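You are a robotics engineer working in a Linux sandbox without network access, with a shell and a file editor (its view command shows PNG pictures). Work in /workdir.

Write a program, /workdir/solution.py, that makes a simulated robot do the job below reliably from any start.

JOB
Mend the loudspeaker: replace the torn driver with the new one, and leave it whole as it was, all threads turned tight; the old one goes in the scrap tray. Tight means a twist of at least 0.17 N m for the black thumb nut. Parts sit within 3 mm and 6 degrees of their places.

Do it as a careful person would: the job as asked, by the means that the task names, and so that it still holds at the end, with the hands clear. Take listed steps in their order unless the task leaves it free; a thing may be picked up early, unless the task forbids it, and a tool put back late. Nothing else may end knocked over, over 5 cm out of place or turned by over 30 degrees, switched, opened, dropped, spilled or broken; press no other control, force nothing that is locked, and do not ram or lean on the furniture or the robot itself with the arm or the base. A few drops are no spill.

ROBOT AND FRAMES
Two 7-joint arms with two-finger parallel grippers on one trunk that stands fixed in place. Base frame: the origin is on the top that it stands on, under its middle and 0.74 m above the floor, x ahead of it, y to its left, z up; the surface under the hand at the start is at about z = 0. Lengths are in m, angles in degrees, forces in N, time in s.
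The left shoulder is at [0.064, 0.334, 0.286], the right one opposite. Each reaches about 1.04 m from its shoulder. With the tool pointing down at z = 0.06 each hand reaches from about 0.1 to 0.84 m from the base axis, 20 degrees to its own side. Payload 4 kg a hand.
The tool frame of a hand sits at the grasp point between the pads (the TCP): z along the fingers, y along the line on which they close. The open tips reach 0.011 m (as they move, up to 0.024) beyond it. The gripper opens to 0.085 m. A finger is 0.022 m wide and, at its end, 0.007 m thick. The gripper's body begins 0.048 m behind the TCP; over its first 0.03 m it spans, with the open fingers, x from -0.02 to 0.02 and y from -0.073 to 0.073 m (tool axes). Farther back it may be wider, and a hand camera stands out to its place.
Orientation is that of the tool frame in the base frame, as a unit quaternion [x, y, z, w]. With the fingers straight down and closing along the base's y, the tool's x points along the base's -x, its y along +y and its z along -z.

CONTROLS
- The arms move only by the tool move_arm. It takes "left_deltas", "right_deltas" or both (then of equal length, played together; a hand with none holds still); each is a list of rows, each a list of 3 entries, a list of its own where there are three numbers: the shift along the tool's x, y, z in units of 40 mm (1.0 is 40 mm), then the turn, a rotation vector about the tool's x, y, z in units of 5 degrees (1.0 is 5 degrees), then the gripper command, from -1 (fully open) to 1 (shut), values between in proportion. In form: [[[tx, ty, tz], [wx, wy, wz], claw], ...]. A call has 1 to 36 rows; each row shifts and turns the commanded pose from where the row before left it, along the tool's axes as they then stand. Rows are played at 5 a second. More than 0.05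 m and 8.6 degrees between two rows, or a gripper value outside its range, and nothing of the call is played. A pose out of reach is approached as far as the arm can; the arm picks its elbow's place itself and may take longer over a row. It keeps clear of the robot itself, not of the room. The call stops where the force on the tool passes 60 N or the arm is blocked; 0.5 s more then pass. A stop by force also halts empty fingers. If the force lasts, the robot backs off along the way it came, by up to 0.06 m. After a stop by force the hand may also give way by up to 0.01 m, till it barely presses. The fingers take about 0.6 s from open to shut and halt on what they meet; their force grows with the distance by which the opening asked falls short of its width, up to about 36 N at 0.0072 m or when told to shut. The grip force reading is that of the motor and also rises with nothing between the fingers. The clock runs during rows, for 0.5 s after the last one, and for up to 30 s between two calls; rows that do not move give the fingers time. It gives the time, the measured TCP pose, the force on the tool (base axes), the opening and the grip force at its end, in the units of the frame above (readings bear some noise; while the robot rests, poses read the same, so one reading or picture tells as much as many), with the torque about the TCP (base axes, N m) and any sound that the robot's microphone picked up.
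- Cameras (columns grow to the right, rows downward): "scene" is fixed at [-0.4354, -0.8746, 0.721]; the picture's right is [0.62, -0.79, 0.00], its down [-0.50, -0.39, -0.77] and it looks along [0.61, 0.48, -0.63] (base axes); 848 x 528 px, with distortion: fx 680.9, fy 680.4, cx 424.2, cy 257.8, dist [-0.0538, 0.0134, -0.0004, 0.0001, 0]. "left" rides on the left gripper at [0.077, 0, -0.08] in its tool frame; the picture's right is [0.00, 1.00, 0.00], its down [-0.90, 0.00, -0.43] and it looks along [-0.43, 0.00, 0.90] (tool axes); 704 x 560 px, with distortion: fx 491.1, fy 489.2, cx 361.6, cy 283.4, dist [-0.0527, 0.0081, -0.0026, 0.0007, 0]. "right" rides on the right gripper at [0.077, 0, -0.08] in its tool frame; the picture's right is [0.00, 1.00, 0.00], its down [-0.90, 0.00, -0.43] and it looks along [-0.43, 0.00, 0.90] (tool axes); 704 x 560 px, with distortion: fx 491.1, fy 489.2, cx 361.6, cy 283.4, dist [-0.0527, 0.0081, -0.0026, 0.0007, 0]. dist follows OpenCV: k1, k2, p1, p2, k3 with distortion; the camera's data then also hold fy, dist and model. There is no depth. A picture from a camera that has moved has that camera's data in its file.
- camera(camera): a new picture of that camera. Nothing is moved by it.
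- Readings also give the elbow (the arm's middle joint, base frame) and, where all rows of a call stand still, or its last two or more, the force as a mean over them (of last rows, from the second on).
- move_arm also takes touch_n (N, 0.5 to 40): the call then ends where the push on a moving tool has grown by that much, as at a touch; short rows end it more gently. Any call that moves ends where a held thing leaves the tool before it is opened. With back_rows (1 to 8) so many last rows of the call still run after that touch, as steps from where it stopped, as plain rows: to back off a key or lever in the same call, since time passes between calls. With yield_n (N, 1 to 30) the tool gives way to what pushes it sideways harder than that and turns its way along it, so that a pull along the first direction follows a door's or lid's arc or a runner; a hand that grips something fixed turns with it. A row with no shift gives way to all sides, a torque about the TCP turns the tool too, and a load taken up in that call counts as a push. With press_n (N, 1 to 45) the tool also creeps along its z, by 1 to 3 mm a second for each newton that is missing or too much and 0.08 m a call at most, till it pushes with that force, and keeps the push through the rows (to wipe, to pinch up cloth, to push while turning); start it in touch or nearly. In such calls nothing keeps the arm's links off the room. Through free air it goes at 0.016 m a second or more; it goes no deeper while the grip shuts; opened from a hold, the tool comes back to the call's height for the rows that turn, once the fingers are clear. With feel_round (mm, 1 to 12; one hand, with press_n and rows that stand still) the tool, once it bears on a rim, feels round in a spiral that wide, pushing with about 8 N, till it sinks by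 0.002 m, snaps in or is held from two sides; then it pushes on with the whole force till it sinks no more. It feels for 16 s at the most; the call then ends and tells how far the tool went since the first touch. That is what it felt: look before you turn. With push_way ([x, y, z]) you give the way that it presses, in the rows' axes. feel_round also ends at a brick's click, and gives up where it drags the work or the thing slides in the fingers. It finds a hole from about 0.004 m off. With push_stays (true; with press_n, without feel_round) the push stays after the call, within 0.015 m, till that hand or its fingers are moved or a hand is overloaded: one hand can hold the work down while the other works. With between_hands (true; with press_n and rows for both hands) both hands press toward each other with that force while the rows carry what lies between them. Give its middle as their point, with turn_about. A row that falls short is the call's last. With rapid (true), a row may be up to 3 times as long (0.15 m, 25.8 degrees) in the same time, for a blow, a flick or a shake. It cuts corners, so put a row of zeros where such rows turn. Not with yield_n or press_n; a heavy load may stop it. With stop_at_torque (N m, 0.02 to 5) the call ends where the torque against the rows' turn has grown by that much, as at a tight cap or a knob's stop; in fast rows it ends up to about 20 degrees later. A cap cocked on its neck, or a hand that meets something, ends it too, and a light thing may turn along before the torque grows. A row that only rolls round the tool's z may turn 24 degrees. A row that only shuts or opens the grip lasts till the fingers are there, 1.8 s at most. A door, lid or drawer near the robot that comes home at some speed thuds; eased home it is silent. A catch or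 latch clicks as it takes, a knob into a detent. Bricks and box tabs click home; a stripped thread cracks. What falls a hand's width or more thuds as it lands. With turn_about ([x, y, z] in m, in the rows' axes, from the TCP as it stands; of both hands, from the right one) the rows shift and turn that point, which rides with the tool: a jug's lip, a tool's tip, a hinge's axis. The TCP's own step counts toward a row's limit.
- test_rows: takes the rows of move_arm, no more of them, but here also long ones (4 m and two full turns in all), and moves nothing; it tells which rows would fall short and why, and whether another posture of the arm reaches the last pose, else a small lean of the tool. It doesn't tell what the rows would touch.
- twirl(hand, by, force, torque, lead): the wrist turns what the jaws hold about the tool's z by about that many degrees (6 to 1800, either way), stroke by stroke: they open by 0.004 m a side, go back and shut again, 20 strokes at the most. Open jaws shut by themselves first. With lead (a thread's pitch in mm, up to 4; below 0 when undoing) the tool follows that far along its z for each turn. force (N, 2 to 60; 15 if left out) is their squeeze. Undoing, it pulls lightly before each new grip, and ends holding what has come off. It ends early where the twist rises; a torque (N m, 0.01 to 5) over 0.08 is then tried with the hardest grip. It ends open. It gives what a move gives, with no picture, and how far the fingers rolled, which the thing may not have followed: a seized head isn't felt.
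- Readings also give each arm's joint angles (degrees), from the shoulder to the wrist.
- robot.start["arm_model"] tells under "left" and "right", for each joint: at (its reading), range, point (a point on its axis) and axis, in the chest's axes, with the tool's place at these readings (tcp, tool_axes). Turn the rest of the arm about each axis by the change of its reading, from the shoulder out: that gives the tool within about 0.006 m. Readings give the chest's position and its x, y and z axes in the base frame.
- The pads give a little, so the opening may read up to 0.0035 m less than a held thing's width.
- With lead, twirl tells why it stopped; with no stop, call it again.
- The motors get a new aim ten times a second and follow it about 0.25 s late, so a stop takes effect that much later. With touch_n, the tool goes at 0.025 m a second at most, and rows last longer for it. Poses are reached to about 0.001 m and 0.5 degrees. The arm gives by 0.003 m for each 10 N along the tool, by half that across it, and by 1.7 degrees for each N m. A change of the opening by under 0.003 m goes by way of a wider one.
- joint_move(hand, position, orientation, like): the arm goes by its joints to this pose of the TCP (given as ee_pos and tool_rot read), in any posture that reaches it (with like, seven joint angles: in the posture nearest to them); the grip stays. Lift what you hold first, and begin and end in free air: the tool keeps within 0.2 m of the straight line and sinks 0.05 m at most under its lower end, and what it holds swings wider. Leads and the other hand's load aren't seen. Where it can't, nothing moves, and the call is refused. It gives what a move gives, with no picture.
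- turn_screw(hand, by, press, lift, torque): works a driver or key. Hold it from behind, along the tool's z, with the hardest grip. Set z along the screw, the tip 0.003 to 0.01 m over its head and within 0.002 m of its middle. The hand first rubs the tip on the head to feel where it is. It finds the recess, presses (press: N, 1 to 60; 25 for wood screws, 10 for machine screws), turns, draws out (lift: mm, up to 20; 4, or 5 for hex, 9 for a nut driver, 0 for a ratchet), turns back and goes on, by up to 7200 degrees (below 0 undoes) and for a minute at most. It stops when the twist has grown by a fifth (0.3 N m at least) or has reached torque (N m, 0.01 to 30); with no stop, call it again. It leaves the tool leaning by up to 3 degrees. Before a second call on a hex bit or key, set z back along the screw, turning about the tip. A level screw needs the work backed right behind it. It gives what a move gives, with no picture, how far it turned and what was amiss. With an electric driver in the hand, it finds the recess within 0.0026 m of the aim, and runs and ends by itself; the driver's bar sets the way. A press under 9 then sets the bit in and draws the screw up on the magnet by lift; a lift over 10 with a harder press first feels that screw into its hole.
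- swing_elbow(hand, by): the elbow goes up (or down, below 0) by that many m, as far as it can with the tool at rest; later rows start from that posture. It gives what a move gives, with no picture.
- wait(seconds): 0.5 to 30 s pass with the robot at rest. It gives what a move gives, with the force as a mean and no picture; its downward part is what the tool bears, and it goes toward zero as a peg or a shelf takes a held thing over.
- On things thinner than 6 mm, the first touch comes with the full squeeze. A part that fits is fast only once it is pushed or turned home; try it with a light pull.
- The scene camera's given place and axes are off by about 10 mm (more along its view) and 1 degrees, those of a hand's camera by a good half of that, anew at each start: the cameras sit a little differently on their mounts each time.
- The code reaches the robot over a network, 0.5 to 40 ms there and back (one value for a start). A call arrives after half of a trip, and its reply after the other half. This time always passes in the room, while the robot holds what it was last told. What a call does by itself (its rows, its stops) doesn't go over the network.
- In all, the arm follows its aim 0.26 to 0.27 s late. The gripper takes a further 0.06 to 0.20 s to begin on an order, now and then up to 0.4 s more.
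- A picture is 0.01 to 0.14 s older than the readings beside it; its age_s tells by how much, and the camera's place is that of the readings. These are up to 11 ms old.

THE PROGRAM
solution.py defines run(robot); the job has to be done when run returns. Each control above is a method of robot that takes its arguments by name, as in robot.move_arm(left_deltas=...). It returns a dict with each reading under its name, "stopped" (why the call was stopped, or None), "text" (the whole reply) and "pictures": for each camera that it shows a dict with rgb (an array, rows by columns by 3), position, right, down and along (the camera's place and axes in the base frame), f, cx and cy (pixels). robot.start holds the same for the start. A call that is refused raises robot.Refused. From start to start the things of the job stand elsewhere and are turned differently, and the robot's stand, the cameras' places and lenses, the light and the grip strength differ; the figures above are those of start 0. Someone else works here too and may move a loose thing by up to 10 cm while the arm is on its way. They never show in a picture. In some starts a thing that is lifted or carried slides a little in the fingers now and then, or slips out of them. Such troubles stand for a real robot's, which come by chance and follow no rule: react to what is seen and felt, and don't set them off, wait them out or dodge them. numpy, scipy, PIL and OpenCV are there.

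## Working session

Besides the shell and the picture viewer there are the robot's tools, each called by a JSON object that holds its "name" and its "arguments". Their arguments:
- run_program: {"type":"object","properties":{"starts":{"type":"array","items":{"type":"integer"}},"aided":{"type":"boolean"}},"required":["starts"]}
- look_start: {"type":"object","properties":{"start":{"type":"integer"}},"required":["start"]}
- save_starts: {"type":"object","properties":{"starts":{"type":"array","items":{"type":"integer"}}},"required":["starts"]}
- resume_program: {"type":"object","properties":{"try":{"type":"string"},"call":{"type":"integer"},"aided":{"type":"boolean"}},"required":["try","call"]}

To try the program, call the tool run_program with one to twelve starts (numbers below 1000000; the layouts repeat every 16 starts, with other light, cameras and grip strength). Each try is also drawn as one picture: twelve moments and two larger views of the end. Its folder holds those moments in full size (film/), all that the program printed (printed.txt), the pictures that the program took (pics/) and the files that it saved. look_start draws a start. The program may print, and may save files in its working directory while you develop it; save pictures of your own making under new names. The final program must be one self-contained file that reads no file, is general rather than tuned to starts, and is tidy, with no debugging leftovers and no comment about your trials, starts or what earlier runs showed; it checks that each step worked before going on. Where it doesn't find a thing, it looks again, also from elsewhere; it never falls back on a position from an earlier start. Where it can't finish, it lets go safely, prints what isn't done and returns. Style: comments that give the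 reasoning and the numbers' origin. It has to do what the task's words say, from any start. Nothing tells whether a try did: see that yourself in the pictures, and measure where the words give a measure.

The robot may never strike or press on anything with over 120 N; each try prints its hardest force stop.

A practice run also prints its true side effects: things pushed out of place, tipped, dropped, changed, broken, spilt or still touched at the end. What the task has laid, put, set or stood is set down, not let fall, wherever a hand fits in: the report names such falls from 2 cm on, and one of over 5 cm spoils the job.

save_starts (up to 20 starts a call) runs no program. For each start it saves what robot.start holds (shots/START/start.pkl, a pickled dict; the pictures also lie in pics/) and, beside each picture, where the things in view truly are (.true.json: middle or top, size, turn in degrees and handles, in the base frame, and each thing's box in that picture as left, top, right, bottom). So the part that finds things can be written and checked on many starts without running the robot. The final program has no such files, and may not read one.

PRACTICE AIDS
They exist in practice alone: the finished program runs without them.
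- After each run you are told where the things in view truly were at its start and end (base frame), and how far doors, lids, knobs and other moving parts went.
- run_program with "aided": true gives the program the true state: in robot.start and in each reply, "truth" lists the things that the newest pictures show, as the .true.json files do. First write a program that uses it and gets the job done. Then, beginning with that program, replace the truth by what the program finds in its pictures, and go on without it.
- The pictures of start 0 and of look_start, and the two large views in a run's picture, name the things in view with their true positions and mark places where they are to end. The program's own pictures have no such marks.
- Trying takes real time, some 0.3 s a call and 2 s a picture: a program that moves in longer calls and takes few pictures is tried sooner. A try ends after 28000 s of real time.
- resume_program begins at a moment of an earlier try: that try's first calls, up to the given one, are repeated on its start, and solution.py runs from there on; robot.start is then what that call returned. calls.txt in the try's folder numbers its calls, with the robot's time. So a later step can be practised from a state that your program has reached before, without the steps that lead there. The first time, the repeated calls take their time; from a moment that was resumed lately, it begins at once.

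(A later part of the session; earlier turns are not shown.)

```bash
cd /workdir; cat dev/src/c_arm.py
```

```text
# ---------------------------------------------------------------- the arms

# Link lengths are those of robot.start["arm_model"]. The elbow folds till the wrist is 0.243
# from the shoulder and stretches till it is 0.735; a few mm of that are left unused.
SHOULDER_Z, UPPER_ARM, FOREARM, HAND = 0.2858, 0.4208, 0.3143, 0.3095
NEAREST, FARTHEST = 0.250, 0.730
COLUMNS = {"left": np.array([0.06, 0.33]), "right": np.array([0.06, -0.33])}
CAMERA = np.array([0.077, 0, -0.0795])
CAMERA_AXES = np.array([[0, -0.903, -0.43], [1, 0, 0], [0, -0.43, 0.903]])
# Radii of balls that hold an arm: four each along upper arm, forearm and hand, and the camera.
BALLS = np.array([46, 46, 46, 70, 46, 46, 46, 50, 50, 60, 75, 60, 40]) / 1000
FULL_OPENING, FINGER_HALF = 0.085, 0.011
SPARE = 0.012    # how much wider than a part the fingers open for it
ROW_TURN = 8.0   # a row may turn the tool by 8.6 degrees
STEEP = 40       # tilts beyond this are only for standing up a fallen part


def finger_end(opening):
    """How far the finger ends stand beyond the TCP; they swing on links of 57 mm."""
    return np.sqrt(0.0571 ** 2 - (opening / 2 - 0.0049) ** 2) - 0.0334


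def hand_pieces(opening):
    """The hand as convex pieces in the tool frame; the two fingers come first."""
    end, inner, knuckle = finger_end(opening), opening / 2, 0.0635 + 0.13 * opening
    across = np.linspace(-FINGER_HALF, FINGER_HALF, 5)
    finger = np.concatenate([block(across, (inner, inner + thick), end - up) for up, thick in
                             ((0, 0.007), (0.007, 0.0075), (0.015, 0.0115), (0.026, 0.014), (0.038, 0.014))])
    # A link's outer face gets points 1 cm apart, so that no corner of a thing passes between.
    links = np.concatenate([block(np.linspace(-half, half, 5), out, z) for half, out, z in
                            np.linspace((0.014, inner + 0.027, end - 0.04), (0.02, knuckle, -0.05), 5)]
                           + [block((-0.014, 0.014), inner - 0.004, end - 0.04),
                              block((-0.02, 0.02), 0.01, -0.05), block((-0.02, 0.02), (0.01, knuckle), -0.085)])
    body = np.r_[block((0.065, 0.1), (-0.02, 0, 0.02), (-0.08, -0.115)),   # the camera
                 block(-0.058, (-0.025, 0.025), (-0.085, -0.122)),         # the cable box
                 block(0.085, (-0.047, 0, 0.047), (-0.145, -0.17)),        # the wrist's own camera
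                 np.concatenate([circle(0.046, -up, count=8) for up in (0.1, 0.17, 0.24, HAND)])]
    return [finger, finger * (1, -1, 1), links, links * (1, -1, 1), body]


def placed(points, poses):
    """Points of the tool frame in the base frame, for each of some poses."""
    return np.einsum("pij,nj->pni", down(poses[:, 3], poses[:, 4]), points) + poses[:, None, :3]


def raised(pose, by):
    return pose + np.array([0, 0, by, 0, 0])


def poses_with(point, at, yaw, tilt):
    """The poses that bring a point of the tool frame to at."""
    yaw, tilt = np.broadcast_arrays(np.atleast_1d(yaw), tilt)
    return np.c_[at - (down(yaw, tilt) @ np.asarray(point)[..., None])[..., 0], yaw, tilt]


@dataclass
class Hold:
    """How a part sits in the fingers: its foot in the tool frame, the tool's tilt at which it
    rests as its kind does, and its yaw less the tool's."""
    part: Part
    kind: Kind
    foot: np.ndarray
    tilt: float
    turn: float
    sunk: float = 0.0    # how much deeper than planned it sits
    sure: bool = True    # False if it was not recognised in the last picture

    @classmethod
    def planned(cls, part, tilt, turn=0.0):
        """A tilted finger's corner dips, so it grips higher; but at least the part's top 5 mm.
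        A fallen part is gripped 5 mm within the finger ends, and nearer to that corner instead."""
        kind, (level, slope) = part.kind, heading(tilt)
        bite = min(0.005, kind.grip - 0.003) if kind.lean else 0
        lack = max(kind.floor + bite * level + FINGER_HALF * abs(slope) - kind.grip, 0)
        aside, higher = (-lack / slope, 0) if kind.lean and lack else (0, min(lack, kind.height - 0.005 - kind.grip))
        end = np.array([aside, 0, finger_end(kind.width) - bite])
        return cls(part, kind, end - down(0, tilt).T @ UP * (kind.grip + higher), tilt, turn)

    def swung(self, kind):
        """The same grip on a fallen part, swung about the line on which the fingers close."""
        tilt = self.tilt + (self.kind.lean - kind.lean) * np.sign(heading(self.turn)[0])
        waist = self.foot + self.axes() @ UP * self.kind.waist
        return Hold(self.part, kind, waist - down(0, tilt).T @ UP * kind.waist, tilt, self.turn + ROLL * (not kind.lean))

    def lowest(self):
        """The height of the fingers' lowest corner above the part's foot."""
        return ((hand_pieces(self.kind.width)[0] - self.foot) @ self.axes())[:, 2].min()

    def axes(self):
        return down(0, self.tilt).T @ spin(self.turn)

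    def poses(self, foot, yaw):
        return poses_with(self.foot, foot, yaw, self.tilt)

    def hover(self, poses, foot):
        """The poses from which a part is looked at: with the fingers well above it, and over the
        cabinet high enough for it to pass the nuts, whose tops are at 0.125 at the most."""
        return raised(poses, max(0.035, self.kind.height - self.lowest() + 0.012, (0.13 - foot[2]) * (foot[2] > 0.04)))

    def points(self):
        kind = self.kind
        return drum(kind.radius, 0, kind.height)[::4] @ self.axes().T + self.foot


def fit_hold(picture, hold, tool, place):
    """Correct a hold by a picture of the fingers; False if the part isn't seen in them."""
    kind = hold.kind
    middle = UP * kind.grip    # if it turns in the fingers, it does so about this point

    def pose(values):
        axes = tool @ down(0, values[3]).T @ spin(values[4])
        return axes, place + tool @ values[:3] - axes @ middle

    guess = np.r_[hold.foot + hold.axes() @ middle, hold.tilt, hold.turn]
    # A nut's outline tells its tilt from its distance too poorly for both to be left open.
    loose = np.array([0.003, 0.0005, 0.003, 0.7 if kind is NUT else 2, 3 if kind is GRILLE else 1e-6])
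    best, share = None, 0
    if kind is GRILLE:
        match = match_dots(picture, *pose(guess), 0.015)
        if match is not None:
            best, share = fit_dots(picture, pose, guess, loose, *match[2:]), 1
    else:
        for z, x, _ in block((0, 0.004, -0.004, 0.008), (0, 0.004, -0.004), 0):    # it may have slid
            values, fits = fit([picture], kind.outlines, pose, guess + (x, 0, z, 0, 0), loose, 10)
            if fits > share + 0.05:
                best, share = values, fits
            if share > 0.8:
                break
    if share < FITS:
        return False
    hold.tilt, hold.turn = best[3:]
    hold.foot = best[:3] - hold.axes() @ middle
    hold.sunk = max(Hold.planned(hold.part, hold.tilt).lowest() - hold.lowest(), 0)
    return True


class Arm:
    """One arm. The robot takes steps from the pose that it was last told, which it does not
    report; aim is the estimate of it, kept true by the readings after each free move."""

    def __init__(self, robot, side):
        self.robot, self.side, self.column = robot, side, COLUMNS[side]
        self.hand = 1 if side == "right" else -1    # the arms' joints turn in mirror image
        self.mount = np.zeros(6)                    # the camera's true seat, once measured
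        self.tone = None                            # the table's warmth in that camera
        self.bias = np.zeros(3)                     # what the hand's place is more than it reads
        self.hold = None
        self.refused = []                           # poses that are out of reach for now
        self.blocked = []                           # poses that it met something on the way to
        self.read(robot.start)
        self.opening = min(self.width, FULL_OPENING)
        self.resync()

    def read(self, reply):
        self.place = np.array(reply[self.side + "_ee_pos"]) + self.bias
        self.axes = Rotation.from_quat(reply[self.side + "_tool_rot"]).as_matrix()
        self.width = reply[self.side + "_gripper_width"]
        self.joints = np.array(reply[self.side + "_joint angles"])
        self.elbow = np.array(reply[self.side + "_elbow"])
        self.force = np.array(reply[self.side + "_ft_force"])
        self.torque = reply[self.side + "_wrist_torque"][2]

    def read_camera(self, data):
        """The hand's place reads up to 1.5 mm off, alike for all poses near each other, but the
        place that comes with its camera's picture does not."""
        seen = np.c_[data["right"], data["down"], data["along"]] @ CAMERA_AXES.T
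        self.axes = Rotation.from_matrix(seen).as_matrix()
        change = data["position"] - self.axes @ CAMERA - self.place
        self.bias, self.place, self.aim = self.bias + change, self.place + change, (self.aim[0] + change, self.aim[1])

    def measured(self):
        """The pose as read; of its yaws, 360 apart, the one that fits the last joint."""
        rough = bearing(self.place[:2] - self.column) + self.hand * self.joints[6]
        yaw = rough + wrap(bearing(self.axes[:, 1]) + 90 - rough)
        return np.r_[self.place, yaw, np.degrees(np.arctan2(self.axes[:2, 2] @ heading(yaw), -self.axes[2, 2]))]

    def resync(self):
        self.pose, self.aim, self.trust = self.measured(), (self.place, self.axes), 1.0

    def outward(self, poses):
        return bearing(poses[..., :2] - self.column)

    def unwound(self, poses):
        """The same poses with the yaws that the last joint reaches from its middle."""
        poses = np.array(poses, float)
        poses[..., 3] = self.outward(poses) + wrap(poses[..., 3] - self.outward(poses))
        return poses

    def links(self, poses):
        """Shoulder, elbow (on top), wrist and TCP for each pose."""
        shoulder = np.r_[self.column, SHOULDER_Z]
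        reach = poses[:, :3] - HAND * down(poses[:, 3], poses[:, 4])[:, :, 2] - shoulder
        span, out = length(reach), length(reach[:, :2])
        lift = np.arctan2(reach[:, 2], out) + np.arccos(np.clip(
            (span ** 2 + UPPER_ARM ** 2 - FOREARM ** 2) / (2 * span * UPPER_ARM), -1, 1))
        elbow = UPPER_ARM * np.c_[reach[:, :2] * (np.cos(lift) / out)[:, None], np.sin(lift)]
        return np.stack([0 * reach, elbow, reach, poses[:, :3] - shoulder], 1) + shoulder

    def bones(self, poses):
        """For each pose, the middles of BALLS."""
        links, share = self.links(poses), np.linspace(0.25, 1, 4)[:, None]
        along = links[:, :-1, None] * (1 - share) + links[:, 1:, None] * share
        return np.concatenate([along.reshape(len(poses), 12, 3), placed(CAMERA[None] - UP * 0.03, poses)], 1)

    def strain(self, poses):
        """0 for poses that are easy for the arm, about 1 near its limits and inf beyond."""
        shoulder, elbow, wrist, tcp = np.moveaxis(self.links(poses), 1, 0)
        span = length(wrist - shoulder)
        bend = np.degrees(np.arccos(np.clip(((wrist - elbow) * (tcp - wrist)).sum(1) / FOREARM / HAND, -1, 1)))
        roll = np.abs(wrap(poses[:, 3] - self.outward(poses)))
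        sideways = np.abs(((tcp - wrist)[:, :2] * heading(self.outward(wrist) + 90)).sum(1)) / HAND
        cost = (np.maximum(0.30 - span, 0) / 0.05 + np.maximum(span - 0.705, 0) / 0.025
                + np.maximum(25 - bend, 0) / 15 + (roll / 190) ** 4 + (poses[:, 4] / 30) ** 2)
        # The wrist bends by 117 degrees at most and rolls by 175, some of which a tilt uses up.
        # The arm swings its elbow far out for a hand that leans sideways by over 37 degrees,
        # or by over 12 if it is steep, since on the way there the wrist is straight for a moment.
        able = ((span > NEAREST) & (span < FARTHEST) & (bend > 10) & (bend < 112)
                & (sideways < np.where(poses[:, 4] > STEEP, 0.2, 0.61))
                & (roll < 161 - np.abs(poses[:, 4])) & (np.abs(self.outward(poses)) < 150))
        # A part may sit a degree crooked in the fingers, which moves the wrist by 5 mm.
        cost += 3 * np.clip(1 - np.minimum(span - NEAREST, FARTHEST - span) / 0.008, 0, 1)
        for shunned, price in ((self.refused, 5), (self.blocked, np.inf)):
            for pose in shunned:
                apart = length(np.c_[(poses - pose)[:, :3] / 0.06, wrap((poses - pose)[:, 3:]) / (40, 12)])
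                cost += np.where(apart < 0.1, price, 0) + 3 * np.exp(-apart ** 2)
        return np.where(able, cost, np.inf)

    def refuse(self, poses, reason):
        self.refused += poses
        raise Replan(reason)

    def effort(self, poses):
        return 2 * length(poses[:, :3] - self.pose[:3]) + np.abs(poses[:, 3] - self.pose[3]) / 400

    def within_reach(self, poses):
        """The poses, raised or lowered as far as the elbow's range asks."""
        wrist = self.links(poses)[:, 2]
        out, high = length(wrist[:, :2] - self.column), wrist[:, 2] - SHOULDER_Z
        lowest = np.where(out < NEAREST + 0.01, np.sqrt(np.maximum((NEAREST + 0.01) ** 2 - out ** 2, 0)), -1)
        highest = np.sqrt(np.maximum((FARTHEST - 0.001) ** 2 - out ** 2, 0))
        return poses + np.outer(np.clip(high, lowest, highest) - high, np.eye(5)[2])

    def rows(self, poses, most=np.inf):
        """What a row would have to turn by more than most is left to the rows after it."""
        rows, (place, axes) = [], self.aim
        claw = float(np.clip(1 - 2 * self.opening / FULL_OPENING, -1, 1))
        for pose in poses:
            turn = Rotation.from_matrix(axes.T @ down(pose[3], pose[4])).as_rotvec(degrees=True)
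            turn /= max(length(turn) / most, 1)
            rows.append([np.round(axes.T @ (pose[:3] - place) / 0.04, 6).tolist(),
                         np.round(turn / 5, 6).tolist(), claw])
            place, axes = pose[:3], axes @ Rotation.from_rotvec(turn, degrees=True).as_matrix()
        return rows

    def first_short(self, poses):
        """The number of the first pose that the robot says it would not reach, or None."""
        reply = self.robot.test_rows(**{self.side + "_deltas": self.rows(poses)})
        short = re.search(r"fall short\D*(\d+)", reply["text"])
        return int(short.group(1)) - 1 if short else None

    def play(self, poses, **options):
        """One row for each pose. True if the touch or torque that options ask for ended it."""
        for first in range(0, len(poses), 36):
            chunk = poses[first:first + 36]
            reply = self.robot.move_arm(**{self.side + "_deltas": self.rows(chunk, 8.55)}, **options)
            self.read(reply)
            if reply["stopped"]:
                self.resync()
                if "left the tool" in reply["stopped"]:
                    raise Dropped("it left the fingers")
                if "asked" not in reply["stopped"] and "feel_round" not in options:
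                    self.blocked.append(self.pose)
                    raise Trouble(reply["stopped"])
                if "touch_n" in options:    # the aim stays on the rows' line, which is upright
                    self.pose = np.r_[chunk[-1][:2], self.place[2], chunk[-1][3:]]
                    self.aim = self.pose[:3], down(*self.pose[3:])
                return True
            self.pose = np.array(chunk[-1])
            self.aim = self.pose[:3], down(*self.pose[3:])
        return False

    def astray(self):
        """Whether the hand is farther from its aim than loads and the last mm explain."""
        return (length(self.place - self.aim[0]) > 0.007
                or Rotation.from_matrix(self.aim[1].T @ self.axes).magnitude() > np.radians(3))

    def steps(self, corners, step, turn=ROW_TURN):
        """Poses through some corners; the first one only takes up the error of the aim."""
        poses, last = [self.pose], self.pose
        for corner in corners:
            change = corner - last
            count = int(max(length(change[:3]) / step, length(change[3:]) / turn) - 1e-6) + 1
            poses += [last + change * (k + 1) / count for k in range(count)]
            last = corner
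        return poses

    def move(self, *corners, step=0.04):
        """Go through free air, and rest long enough for a sharp, true picture."""
        self.play(self.steps(corners, step) + [corners[-1]] * 2)
        if self.astray():
            self.play([corners[-1]] * 4)
        if self.astray() and length(self.force) < 8:    # nothing holds it, so the aim may be wrong
            self.resync()
            self.play(self.steps(corners[-1:], 0.01) + [corners[-1]] * 2)
        if self.astray():
            self.resync()
            raise Trouble(f"the {self.side} arm fell short")
        # Each move ends a fresh half mm off, so a reading counts fully only after a stop.
        place, axes = self.aim
        error = Rotation.from_matrix(axes.T @ self.axes).as_rotvec()
        self.aim = (place + self.trust * (self.place - place),
                    axes @ Rotation.from_rotvec(self.trust * error).as_matrix())
        self.trust = max(0.3, self.trust / (1 + self.trust))

    def creep(self, z, step=0.0012, force=3.0):
        """Go straight up or down to height z; True if the tool met something on the way.
        A stop comes 0.26 s late, so rows of 1.2 mm add some 5 N to the force."""
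        return self.play(self.steps([raised(self.pose, z - self.pose[2])], step), touch_n=force)

    def feel_round(self):
        """Press lightly down and circle, till what bears on a rim sinks into its hole."""
        self.play([self.pose] * 2, press_n=5, feel_round=4, push_way=(-UP @ self.aim[1]).tolist())
        self.resync()

    def twist(self):
        """The torque about the upright. A reading scatters by 0.025 N m, so one that may be
        more than scatter is checked by five more."""
        readings = [self.torque]
        while len(readings) < 6 and abs(readings[0]) > 0.08:
            self.read(self.robot.wait(seconds=0.5))
            readings.append(self.torque)
        return abs(np.mean(readings))

    def grip(self, opening):
        if abs(opening - self.opening) > 1e-4:
            self.opening = opening
            self.aim, aim = (self.pose[:3], down(*self.pose[3:])), self.aim
            self.play([self.pose])    # a row of zeros lasts till the fingers are there
            self.aim = aim

    def grips(self, kind):
        return self.opening == 0 and kind.upright.width - 0.004 < self.width < kind.width + 0.003

    def raise_elbow(self, drift):
        """An elbow that has drifted sideways sweeps over things; on top it is out of the way."""
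        if length(self.elbow - self.links(self.pose[None])[0, 1]) > drift:
            self.read(self.robot.swing_elbow(hand=self.side, by=0.4))
            self.resync()

    def standing(self, radius, angle, z):
        """Poses with the hand upright and the wrist unrolled, by their place round the column."""
        radius, angle, z = np.broadcast_arrays(radius, angle, z)
        return np.c_[self.column + radius[:, None] * heading(angle), z, angle, 0 * z]

    def untwist(self):
        """Turn the first and the third joint against each other, which moves only the upright
        upper arm, till the third is at its middle."""
        self.read(self.robot.joint_move(
            hand=self.side, position=(self.place - self.bias).tolist(),
            orientation=Rotation.from_matrix(self.axes).as_quat().tolist(),
            like=[self.hand * float(self.outward(self.pose)), 0, 0, 90, 0, 90, 0]))
        self.resync()

    def covers(self):
        """The arm's links as convex pieces, to be left out of other cameras' pictures."""
        joints = [np.r_[self.column, 0.06], np.r_[self.column, SHOULDER_Z], self.elbow,
                  self.place - HAND * self.axes[:, 2], self.place - 0.08 * self.axes[:, 2]]
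        ball = np.concatenate([circle(np.cos(a), np.sin(a), count=10) for a in np.radians([-60, -20, 20, 60])])
        return [np.r_[a + radius * ball, b + radius * ball]
                for a, b, radius in zip(joints, joints[1:], (0.06, 0.075, 0.07, 0.09))]
```

```bash
cd /workdir; cat dev/src/b_vision.py; cat dev/exb.py
```

```text
# ---------------------------------------------------------------- pictures

class Picture:
    """A picture with its camera. mount is the correction of a hand camera's seat: a shift
    and a rotation vector (radians) in the camera's axes."""

    def __init__(self, data, mount=np.zeros(6)):
        self.data = data
        self.size = np.array(data["rgb"].shape[1::-1])
        self.focal = np.array([data["f"], data.get("fy", data["f"])])
        self.middle = np.array([data["cx"], data["cy"]])
        self.dist = np.array(data.get("dist", np.zeros(5)), float)
        self.hidden = np.zeros(data["rgb"].shape[:2], np.uint8)
        self.remount(mount)

    def remount(self, mount):
        given = Rotation.from_matrix(np.c_[self.data["right"], self.data["down"], self.data["along"]])
        self.place = np.array(self.data["position"]) + given.apply(mount[:3])
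        self.axes = (given * Rotation.from_rotvec(mount[3:])).as_matrix()

    def ideal(self, points):
        """Where points would show without the lens's distortion, in focal lengths."""
        seen = (points - self.place) @ self.axes
        return seen[..., :2] / np.maximum(seen[..., 2:], 0.005)

    def pixel(self, points):
        x, y = np.moveaxis(self.ideal(points), -1, 0)
        k1, k2, p1, p2, k3 = self.dist
        r = np.minimum(x * x + y * y, 2)
        gain = 1 + r * (k1 + r * (k2 + r * k3))
        return self.middle + self.focal * np.stack(
            [x * gain + 2 * p1 * x * y + p2 * (r + 2 * x * x),
             y * gain + p1 * (r + 2 * y * y) + 2 * p2 * x * y], -1)

    def rays(self, pixels):
        matrix = np.r_[np.c_[np.diag(self.focal), self.middle], [UP]]
        ideal = cv2.undistortPoints(np.reshape(pixels, (-1, 1, 2)), matrix, self.dist)[:, 0]
        return np.c_[ideal, np.ones(len(ideal))] @ self.axes.T

    def sample(self, image, points, outside=0.0):
        """The image's values where points show, and outside where they are not in view."""
        pixels = np.rint(self.pixel(points))
        inside = ((pixels >= 3) & (pixels < self.size - 3)).all(-1)
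        column, row = np.moveaxis(np.clip(pixels, 0, self.size - 1).astype(int), -1, 0)
        return np.where(inside & (self.hidden[row, column] == 0), image[row, column], outside)

    def shows(self, points):
        return self.sample(self.hidden, points, 1) == 0

    def cover(self, pieces):
        """The pixels taken up by convex pieces, with a seam of 3 px for blur."""
        mask = np.zeros_like(self.hidden)
        for piece in pieces:
            ahead = piece[(piece - self.place) @ self.axes[:, 2] > 0.01]
            if len(ahead):
                corners = np.clip(self.pixel(ahead), -5000, 5000).astype(np.int32)
                cv2.fillConvexPoly(mask, cv2.convexHull(corners), 1)
        return cv2.dilate(mask, np.ones((7, 7), np.uint8))

    @cached_property
    def layers(self):
        """Ratios of colours, which shade and exposure leave alone, and the brightness. Blur
        shifts an edge in a ratio, but not in light and ruddy, which share a smooth scale."""
        r, g, b = cv2.split(cv2.GaussianBlur(self.data["rgb"].astype(np.float32), (0, 0), 0.8))
        grey = (r + g + b) / 3
        scale = cv2.GaussianBlur(grey, (0, 0), 8) + 10
        warm, red = (r - b) / (r + b + 20), (r - g) / (r + g + 20)
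        return {"warm": warm, "red": red, "grey": grey,
                "wood": warm - 3 * np.maximum(red - 0.5 * warm - 0.04, 0),    # warm, but not red
                "light": grey / scale, "ruddy": (r - 1.3 * g) / scale}

    # Under any of the lights, (warm, red) is about (0.35, 0.14) for the cabinet's wood,
    # (0.5, 0.08) for the new cone and (0.58, 0.53) for tray and ring; greys stay under 0.15.
    @cached_property
    def wood(self):
        warm, red = self.layers["warm"], self.layers["red"]
        return (warm > 0.2) & (red > 0.27 * warm) & (red < 0.62 * warm)

    @cached_property
    def yellow(self):
        return (self.layers["warm"] > 0.33) & (self.layers["red"] < 0.29 * self.layers["warm"])

    @cached_property
    def red(self):
        return self.layers["red"] > 0.33

    def darkness(self, span):
        """How much darker a pixel is than what lies round it, for spots under span px."""
        grey = self.layers["grey"]
        return 1 - grey / (2 + cv2.morphologyEx(grey, cv2.MORPH_CLOSE, np.ones((span, span), np.uint8)))

    @cached_property
    def dots(self):
        """The middles of all small, dark, roundish spots."""
        _, _, stats, middles = cv2.connectedComponentsWithStats((self.darkness(23) > 0.35).astype(np.uint8))
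        area = stats[:, cv2.CC_STAT_AREA]
        box = stats[:, cv2.CC_STAT_WIDTH] * stats[:, cv2.CC_STAT_HEIGHT]
        return middles[(area > 8) & (area < 350) & (area > 0.6 * box)]

    @cached_property
    def smooth(self):
        """Pixels without pattern or edge: the table has neither, floor and print have."""
        rough = cv2.GaussianBlur(np.abs(cv2.Laplacian(self.layers["light"], -1, ksize=3)), (0, 0), 2)
        return rough < max(0.05, 2 * np.percentile(rough, 20))

    @cached_property
    def tone(self):
        return cv2.GaussianBlur(self.layers["warm"], (0, 0), 2)

    def table(self, tone):
        """Pixels of bare table, whose warmth in this camera is tone. Paper, wall and robot
        are warmer by about 0.06; shadows take away less than half of the light."""
        mask = self.smooth & (np.abs(self.tone - tone) < 0.032) & (self.hidden == 0)
        if not mask.any():
            return mask
        shade = self.layers["grey"] / np.median(self.layers["grey"][mask])
        return mask & (shade > 0.55) & (shade < 1.5)


def table_tone(pictures, probes):
    """The table's warmth, from probes most of which lie on it. It is the bluest thing there."""
    values = np.concatenate([p.sample(np.where(p.smooth & (p.layers["grey"] > 45), p.tone, np.nan),
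                                      probes, np.nan) for p in pictures])
    values = values[values < 0.15]
    if len(values) < 20:
        return None
    return np.median(values[np.abs(values - np.percentile(values, 20)) < 0.025])


def silhouette(picture, piece):
    """A convex piece's rim as the camera sees it: its corners, those that follow them, and
    the outward normals in the picture."""
    ideal = picture.ideal(piece)
    first = cv2.convexHull(ideal.astype(np.float32), returnPoints=False)[:, 0]
    second = np.roll(first, -1)
    along = ideal[second] - ideal[first]
    return first, second, along[:, ::-1] * (1, -1) / (length(along)[:, None] + 1e-12)


def rim_points(picture, outline, axes, foot):
    """Points on an outline, 4 px apart, in the thing's frame, with their normals."""
    placed = [piece @ axes.T + foot for piece in outline.pieces]
    rims = [silhouette(picture, piece) for piece in placed]
    points, normals = [], []
    for own, (first, second, normal) in list(enumerate(rims))[outline.faint:]:
        ideal = picture.ideal(placed[own])
        run = np.r_[0, np.cumsum(length(ideal[second] - ideal[first]) * picture.focal[0] + 1e-9)]
        marks = np.arange(0, run[-1], max(4, run[-1] / 400))
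        side = np.searchsorted(run, marks, "right") - 1
        part = ((marks - run[side]) / np.diff(run)[side])[:, None]
        local = outline.pieces[own][first[side]] * (1 - part) + outline.pieces[own][second[side]] * part
        seen = picture.ideal(local @ axes.T + foot)
        keep = np.ones(len(local), bool)
        for other, (corners, _, outward) in enumerate(rims):
            if other != own:
                beyond = ((seen[:, None] - picture.ideal(placed[other][corners])) * outward).sum(-1)
                beyond = beyond.max(1) * picture.focal[0]
                keep &= beyond < -1 if outline.window else beyond > 1
        points.append(local[keep])
        normals.append(normal[side][keep])
    return np.concatenate(points), np.concatenate(normals)


def edge_offsets(picture, outline, pixels, normals, reach):
    """How far out along each normal the picture has its edge (px); nan where it has none."""
    if not len(pixels):
        return np.zeros(0)
    steps = np.arange(-reach - 3, reach + 3.1, 0.5)
    lines = (pixels[:, None] + normals[:, None] * steps[:, None]).astype(np.float32)
    values = cv2.remap(picture.layers[outline.layer], lines[..., 0], lines[..., 1],
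                       cv2.INTER_LINEAR, borderMode=cv2.BORDER_REPLICATE)
    fall = -2 * ndimage.gaussian_filter1d(values, 1.5, axis=1, order=1)
    fall = outline.sign * fall if outline.sign else np.abs(fall)
    peak = (fall >= np.roll(fall, 1, 1)) & (fall >= np.roll(fall, -1, 1)) & (np.abs(steps) <= reach)
    # Of two edges the nearer one is liked better. Grain alone stays under 0.015 a pixel.
    merit = np.where(peak & (fall > 0.018), fall * (1 - 0.4 * (steps / reach) ** 2), 0)
    best = np.clip(merit.argmax(1), 1, len(steps) - 2)
    before, at, after = (fall[np.arange(len(best)), best + k] for k in (-1, 0, 1))
    offsets = steps[best] + 0.25 * (before - after) / np.minimum(before - 2 * at + after, -1e-9)
    return np.where(merit.max(1) > 0, offsets, np.nan)


FITS = 0.65    # a part's outlines have a share of about 0.95 on it, and under 0.5 elsewhere


def fit(pictures, outlines, place, guess, leeway, reach=14):
    """Lay outlines onto the edges of some pictures. place(values) gives the thing's axes and
    foot; the values stay within about leeway of guess. Returns them and the share of an
    outline's visible points that lie on an edge (0 if hardly any are visible), as a mean."""
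    guess, leeway = np.array(guess, float), np.array(leeway, float)
    scaled, units = np.zeros(len(guess)), np.eye(len(guess))

    def measure(span):
        (axes, foot), *nudged = (place(guess + (scaled + nudge) * leeway) for nudge in (0, *(0.01 * units)))
        for picture, outline in product(pictures, outlines):
            points, normals = rim_points(picture, outline, axes, foot)
            visible = picture.shows(points @ axes.T + foot)
            points, normals = points[visible], normals[visible]
            pixels = picture.pixel(points @ axes.T + foot)
            slope = [((picture.pixel(points @ a.T + f) - pixels) * normals).sum(1) / 0.01 for a, f in nudged]
            yield np.transpose(slope), edge_offsets(picture, outline, pixels, normals, span)

    for span in (reach, reach, reach / 2, 4, 3):
        slope, offsets = map(np.concatenate, zip(*measure(span)))
        slope, offsets = slope[~np.isnan(offsets)], offsets[~np.isnan(offsets)]
        step = np.zeros(len(guess))
        for scale in np.geomspace(span, span / 4, 5):    # points far off the rest fade out
            weight = 1 / (1 + ((offsets - slope @ step) / scale) ** 2) ** 2
            step = np.linalg.solve((slope.T * weight) @ slope + units, (slope.T * weight) @ offsets - scaled)
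        scaled = scaled + step
    shares = [np.mean(np.abs(offsets) < 1.5) if len(offsets) > 5 else 0.0 for _, offsets in measure(3)]
    return guess + scaled * leeway, np.mean(shares)


def upright_at(z):
    """place() for an upright thing with its foot at height z; the values are x, y, and if
    wanted the yaw and a rise."""
    return lambda values: (spin(sum(values[2:3])), np.array([*values[:2], z + sum(values[3:])]))


def match_dots(picture, axes, foot, reach):
    """Find the grille's holes within reach of where a pose has them. Returns the grille's
    shift and turn in that pose's frame, and the matched DOTS with their pixels; or None."""
    if len(picture.dots) < 30:
        return None
    eye, rays = (picture.place - foot) @ axes, picture.rays(picture.dots) @ axes
    spots = (eye + rays * (GRILLE.height - eye[2]) / rays[:, 2:])[:, :2]
    tree, best = cKDTree(spots), None
    pattern = np.c_[DOTS[:, :2], np.ones(len(DOTS))]
    crowded = tree.query_ball_point(spots, 4.6 * DOT_STEP, return_length=True) >= 30
    # Any hole may pass for the middle one, so the true middle must get its chance to outdo it.
    for middle in spots[crowded & (length(spots) < reach + 4 * DOT_STEP)]:
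        # Round the middle hole lies a hexagon, which gives the scale and the turn.
        gaps, nearest = tree.query(middle, 7)
        six = np.exp(6j * np.radians(bearing(spots[nearest[1:]] - middle))).sum()
        turn, scale = np.degrees(np.angle(six)) / 6 - 30, gaps[1:].mean() / DOT_STEP
        turn = wrap(turn, 60)
        if not 0.8 < scale < 1.2:
            continue
        mapping = np.r_[scale * spin(turn)[:2, :2].T, [middle]]
        for count in (19, 37, 61, 61):
            gaps, nearest = tree.query(pattern[:count] @ mapping)
            hit = np.flatnonzero(gaps < 0.0011)
            if len(hit) < 10:
                break
            mapping = np.linalg.lstsq(pattern[hit], spots[nearest[hit]], rcond=None)[0]
        if len(hit) >= (34 if best is None else len(best[2]) + 1):
            best = middle, turn, DOTS[hit], picture.dots[nearest[hit]]
    return best if best is not None and length(best[0]) < reach else None


def fit_dots(picture, place, guess, leeway, points, pixels):
    def errors(scaled):
        axes, foot = place(guess + scaled * leeway)
        return np.r_[(picture.pixel(points @ axes.T + foot) - pixels).ravel(), scaled]
    return guess + least_squares(errors, np.zeros(len(guess)), loss="soft_l1").x * leeway


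def peaks(grid, rich, size, least):
    """The places of a grid, size apart and the best first, at which rich is over least."""
    found = []
    while rich.max() > least and len(found) < 20:
        apart = length(grid - grid[rich.argmax()])
        found.append(grid[(apart < 0.7 * size) & (rich > 0.9 * rich.max())].mean(0))
        rich = rich * (apart >= size)
    return found


def seeds(picture, image, z, size, near, reach, least, allowed=lambda points: True):
    """Places within reach of near where a patch of that size at height z is rich in image."""
    line = np.arange(-reach - size, reach + size, size / 6)
    grid = block(near[0] + line, near[1] + line, z)
    rich = ndimage.uniform_filter(picture.sample(image, grid).reshape(len(line), -1), 5).ravel()
    rich *= (length(grid[:, :2] - near[:2]) < reach) * allowed(grid)
    return [spot[:2] for spot in peaks(grid, rich, size, least)]


def beside(picture, outline, axes, foot, distance):
    """Points that show that far outside an outline (inside, if distance is below 0)."""
    points, normals = rim_points(picture, outline, axes, foot)
    keep = slice(None, None, max(1, len(points) // 40))
    return points[keep] @ axes.T + foot + distance * normals[keep] @ picture.axes[:, :2].T


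def find_boxes(picture, outline, colour, table, near, reach, period):
    """Cabinets or trays within reach of near, as (score, (x, y, yaw)), the best first. The
    colour must fill the outline, and round it must be table: that rules out the leaflet's
    drawings and the wooden table next door. period is the shape's symmetry."""
    found = []
    shifts = block(*[np.arange(-0.06, 0.061, 0.006)] * 2, 0)[:, None]
    around = table.astype(np.float32) - colour
    for seed in seeds(picture, colour, 0.7 * outline.pieces[0][:, 2].max(), 0.1, near, reach, 0.25):
        best = (0, None)
        seam = max(0.011, 9 * length(picture.place - np.r_[seed, 0]) / picture.focal[0])
        for yaw in range(0, period, 10):
            inner, outer = (beside(picture, outline, spin(yaw), np.r_[seed, 0], d) for d in (-0.007, seam))
            score = (np.maximum(picture.sample(around, outer + shifts, 0.3).mean(1), 0)
                     * picture.sample(colour, inner + shifts, 0.3).mean(1))
            if score.max() > best[0]:
                best = score.max(), np.r_[seed + shifts[score.argmax(), 0, :2], yaw]
        if best[0] > 0.2:
            found.append(best)
    found.sort(key=lambda item: -item[0])
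    return [(score, pose) for k, (score, pose) in enumerate(found)
            if all(length(pose[:2] - other[:2]) > 0.12 for _, other in found[:k])]


def yellow_cones(picture, table, near, reach):
    """Feet of what may be the new driver; unlike those in the leaflet it has table round it."""
    return [np.r_[spot, 0] for spot in seeds(picture, picture.yellow, 0.032, 0.036, near, reach, 0.3)
            if picture.sample(table, circle(0.055, 0, spot), 0.5).mean() > 0.3]


def fit_part(picture, kind, foot, yaw=0.0, reach=14):
    """The foot and yaw of a part close to foot and yaw, and how well it fits there (to 1)."""
    if kind is GRILLE:
        match = match_dots(picture, spin(yaw), foot, reach * 0.0006)
        if match is None:
            return foot, yaw, 0.0
        guess = np.r_[foot[:2] + spin(yaw)[:2, :2] @ match[0], yaw + match[1]]
        values = fit_dots(picture, upright_at(foot[2]), guess, np.array([0.01, 0.01, 10]), *match[2:])
        # The holes repeat every 60 degrees and the lugs every 120: see which way these lie.
        turns = (0, -60 * np.sign(match[1] or 1))
        lugs = [fit([picture], [LUGS], upright_at(foot[2]), values + (0, 0, turn), (1e-5, 1e-5, 0.01), 4)[1]
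                for turn in turns]
        return np.r_[values[:2], foot[2]], values[2] + turns[int(lugs[1] > lugs[0] + 0.08)], 1.0
    values, share = fit([picture], kind.outlines, upright_at(foot[2]), np.r_[foot[:2], yaw],
                        (0.01, 0.01, 20 if kind.period > 5 else 1e-6), reach)
    return np.r_[values[:2], foot[2]], values[2], share


def sightings(pictures, images, size, spot):
    """Points near spot, at any height up to the nuts' tops, where pictures from different
    sides agree that a thing of that size is rich in their images."""
    line = np.arange(-0.045, 0.046, 0.003)
    grid = block(spot[0] + line, spot[1] + line, np.arange(0.006, 0.14, 0.004))
    votes = []
    for picture, image in zip(pictures, images):
        pixels = int(0.9 * size * picture.focal[0] / length(picture.place - spot))
        votes.append(picture.sample(cv2.blur(image.astype(np.float32), (pixels, pixels)), grid, 0.2))
    return peaks(grid, np.mean(votes, 0), size, 0.25)[:2]


def tumbling(start, middle):
    """place() for a part whose axes are near those of the rotation start. The values are the
    place of the point of its z axis at height middle, and a rotation vector."""
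    def place(values):
        axes = (start * Rotation.from_rotvec(values[3:], degrees=True)).as_matrix()
        return axes, values[:3] - axes @ UP * middle
    return place


def tumbles(pictures, kind, point, leans):
    """Try a part's outline on its foot, on its head and at some leans, at all yaws and at small
    shifts about a point. Returns (share of it on sharp edges, place(), its values) for each turn,
    the best first. Across 4 mm a shadow changes the light by under 0.05, an edge by 0.25 or more."""
    line, body, found = np.linspace(-0.42, 0.42, 17) * kind.width, kind.body, []
    shifts = block(line, line, line[::2] if len(pictures) > 1 else 0)
    middle = np.concatenate(body.pieces[body.faint:])[:, 2].mean()
    images = [np.where(picture.hidden, np.nan, picture.layers[body.layer]) for picture in pictures]
    moves = [np.float32(picture.pixel(point + shifts[:, None]) - picture.pixel(point)) for picture in pictures]
    periods = {lean: kind.leaning(lean).period for lean in (0, 180, *leans)}
    for angles in [(yaw, lean, ROLL) for lean, end in periods.items() for yaw in range(0, end, max(end // 18, 5))]:
        place, share = tumbling(Rotation.from_euler("ZYZ", angles, degrees=True), middle), 0
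        for picture, image, move in zip(pictures, images, moves):
            seams = (beside(picture, body, *place(np.r_[point, 0, 0, 0]), out) for out in (-0.002, 0.002))
            inner, outer = (cv2.remap(image, np.float32(picture.pixel(seam)) + move, None, cv2.INTER_NEAREST,
                                      borderValue=np.nan) for seam in seams)
            step = body.sign * (inner - outer) if body.sign else np.abs(inner - outer)
            share += np.nan_to_num(np.clip((step - 0.05) / 0.2, 0, 1), nan=0.25).mean(1) / len(pictures)
        found.append((share.max(), place, np.r_[point + shifts[share.argmax()], 0, 0, 0]))
    return sorted(found, key=lambda item: -item[0])


def fit_fallen(pictures, kind, point):
    """The ways in which a part may rest about some point, each as its foot, its yaw, how well
    it fits, and its kind."""
    def rest(axes, foot, share):
        leaning = kind.leaning(np.degrees(np.arccos(np.clip(axes[2, 2], -1, 1))))
        yaw = bearing(axes[:, {0: 0, 180: 1}.get(leaning.lean, 2)])
        return foot + axes[:, 2] * kind.waist - UP * leaning.waist, yaw, share, leaning

    for picture in pictures * (kind is GRILLE):    # if its holes show, their spacing tells how high it lies
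        match = match_dots(picture, np.eye(3), point - UP * kind.waist, 0.05)
        if match is not None:
            place, guess = tumbling(Rotation.identity(), kind.waist), np.r_[point + np.r_[match[0], 0], 0, 0, match[1]]
            foot, yaw, share, leaning = rest(*place(fit_dots(
                picture, place, guess, np.array([0.03, 0.03, 0.03, 15, 15, 10]), *match[2:])), 1.0)
            yield *((foot, yaw, share) if leaning.lean else fit_part(picture, kind, foot, yaw)), leaning
    leeway = (0.005, 0.005, 0.005, 15, 15, 15 if kind.period > 5 else 1e-6)
    for _, place, guess in tumbles(pictures, kind, point, (25, 50, 77, 103, 130, 155))[:10]:
        values, share = fit(pictures, [kind.body], place, guess, leeway, 8)
        if kind is not GRILLE or place(values)[0][2, 2] < 0.85:    # nearer upright, its holes show
            yield rest(*place(values), share)


# exb.py names half : replay examine on the collected triples
exec(open('/workdir/dev/shw.py').read().split("if __name__")[0])
exec(os.environ.get('PATCH',''))
class S(Scout):
    def __init__(s): pass
    def view(s,*a):
        p,c=s.q.pop(0); return type('A',(),dict(tone=c['tone']))(),p
s=S(); out=[]; T=[o for o in load('/workdir/dev/trip.pkl') if o['name'] in sys.argv[1].split(',')]; h,n=map(int,sys.argv[2].split('/')); t0=time.time()
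for o in T[h::n]:
    d=load(o['run']+'/state_99.pkl'); b=s.bench=Bench(d['bench']['open_spots']); b.tray=d['bench']['tray']; c=[t for t in o['others'] if 'cabinet' in t['name']]
    b.set_cabinet(np.r_[np.array(c[0]['centre'][:2])+spin(c[0]['yaw'])[:2,:2]@[0,0.0067],c[0]['yaw']] if c else d['bench']['cabinet'])
    name,x=o['name'],o['x']; part={'nut':b.nuts[0],'new':b.new,'spacer':b.ring,'grille':b.grille,'torn':b.torn}[name]
    for p in b.parts: p.lose(None)
    for t in o['others']:
        if t['tilt']<3 and any(k in t['name'] for k in ('black thumb','new driver','torn driver','round grille','spacer')):
            k=NUT if 'nut' in t['name'] else GRILLE if 'grille' in t['name'] else RING if 'ring' in t['name'] else DRIVER
            f=np.r_[t['centre'][:2],t['foot_top_z'][0]]-(k is GRILLE)*spin(t['yaw'])@[0,0.0092,0]
            b.parts.append(Part('o',k,np.zeros(3),mounted=False,foot=f,yaw=t['yaw']) if f[2]<0.03 or k is NUT else Part('o',k,UP*k.seat))
    s.q=[cam(f) for f in o['files']]; part.handled=True
    r=s.examine(part,o['spot'])
    if r:
        ax=spin(part.yaw)@[np.sin(np.radians(part.kind.lean)),0,np.cos(np.radians(part.kind.lean))]
        c=part.foot+UP*part.kind.waist+ax*(part.kind.upright.height/2-part.kind.upright.waist)
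    ok=(r and x and abs(part.kind.lean-x['tilt'])<8 and length(c-x['centre'])<(0.011 if name=='grille' else 0.003)) or (not r and not x)
    tag='ok' if ok else 'MISS' if not r else 'WRONG'
    out.append(tag)
    if not ok: print(tag,name,o['run'][-12:],o['t'],x and (x['centre'],x['tilt']),r and (c*1000,round(part.kind.lean)),flush=True)
import collections; print(collections.Counter(out),'%.0fs'%(time.time()-t0))
```

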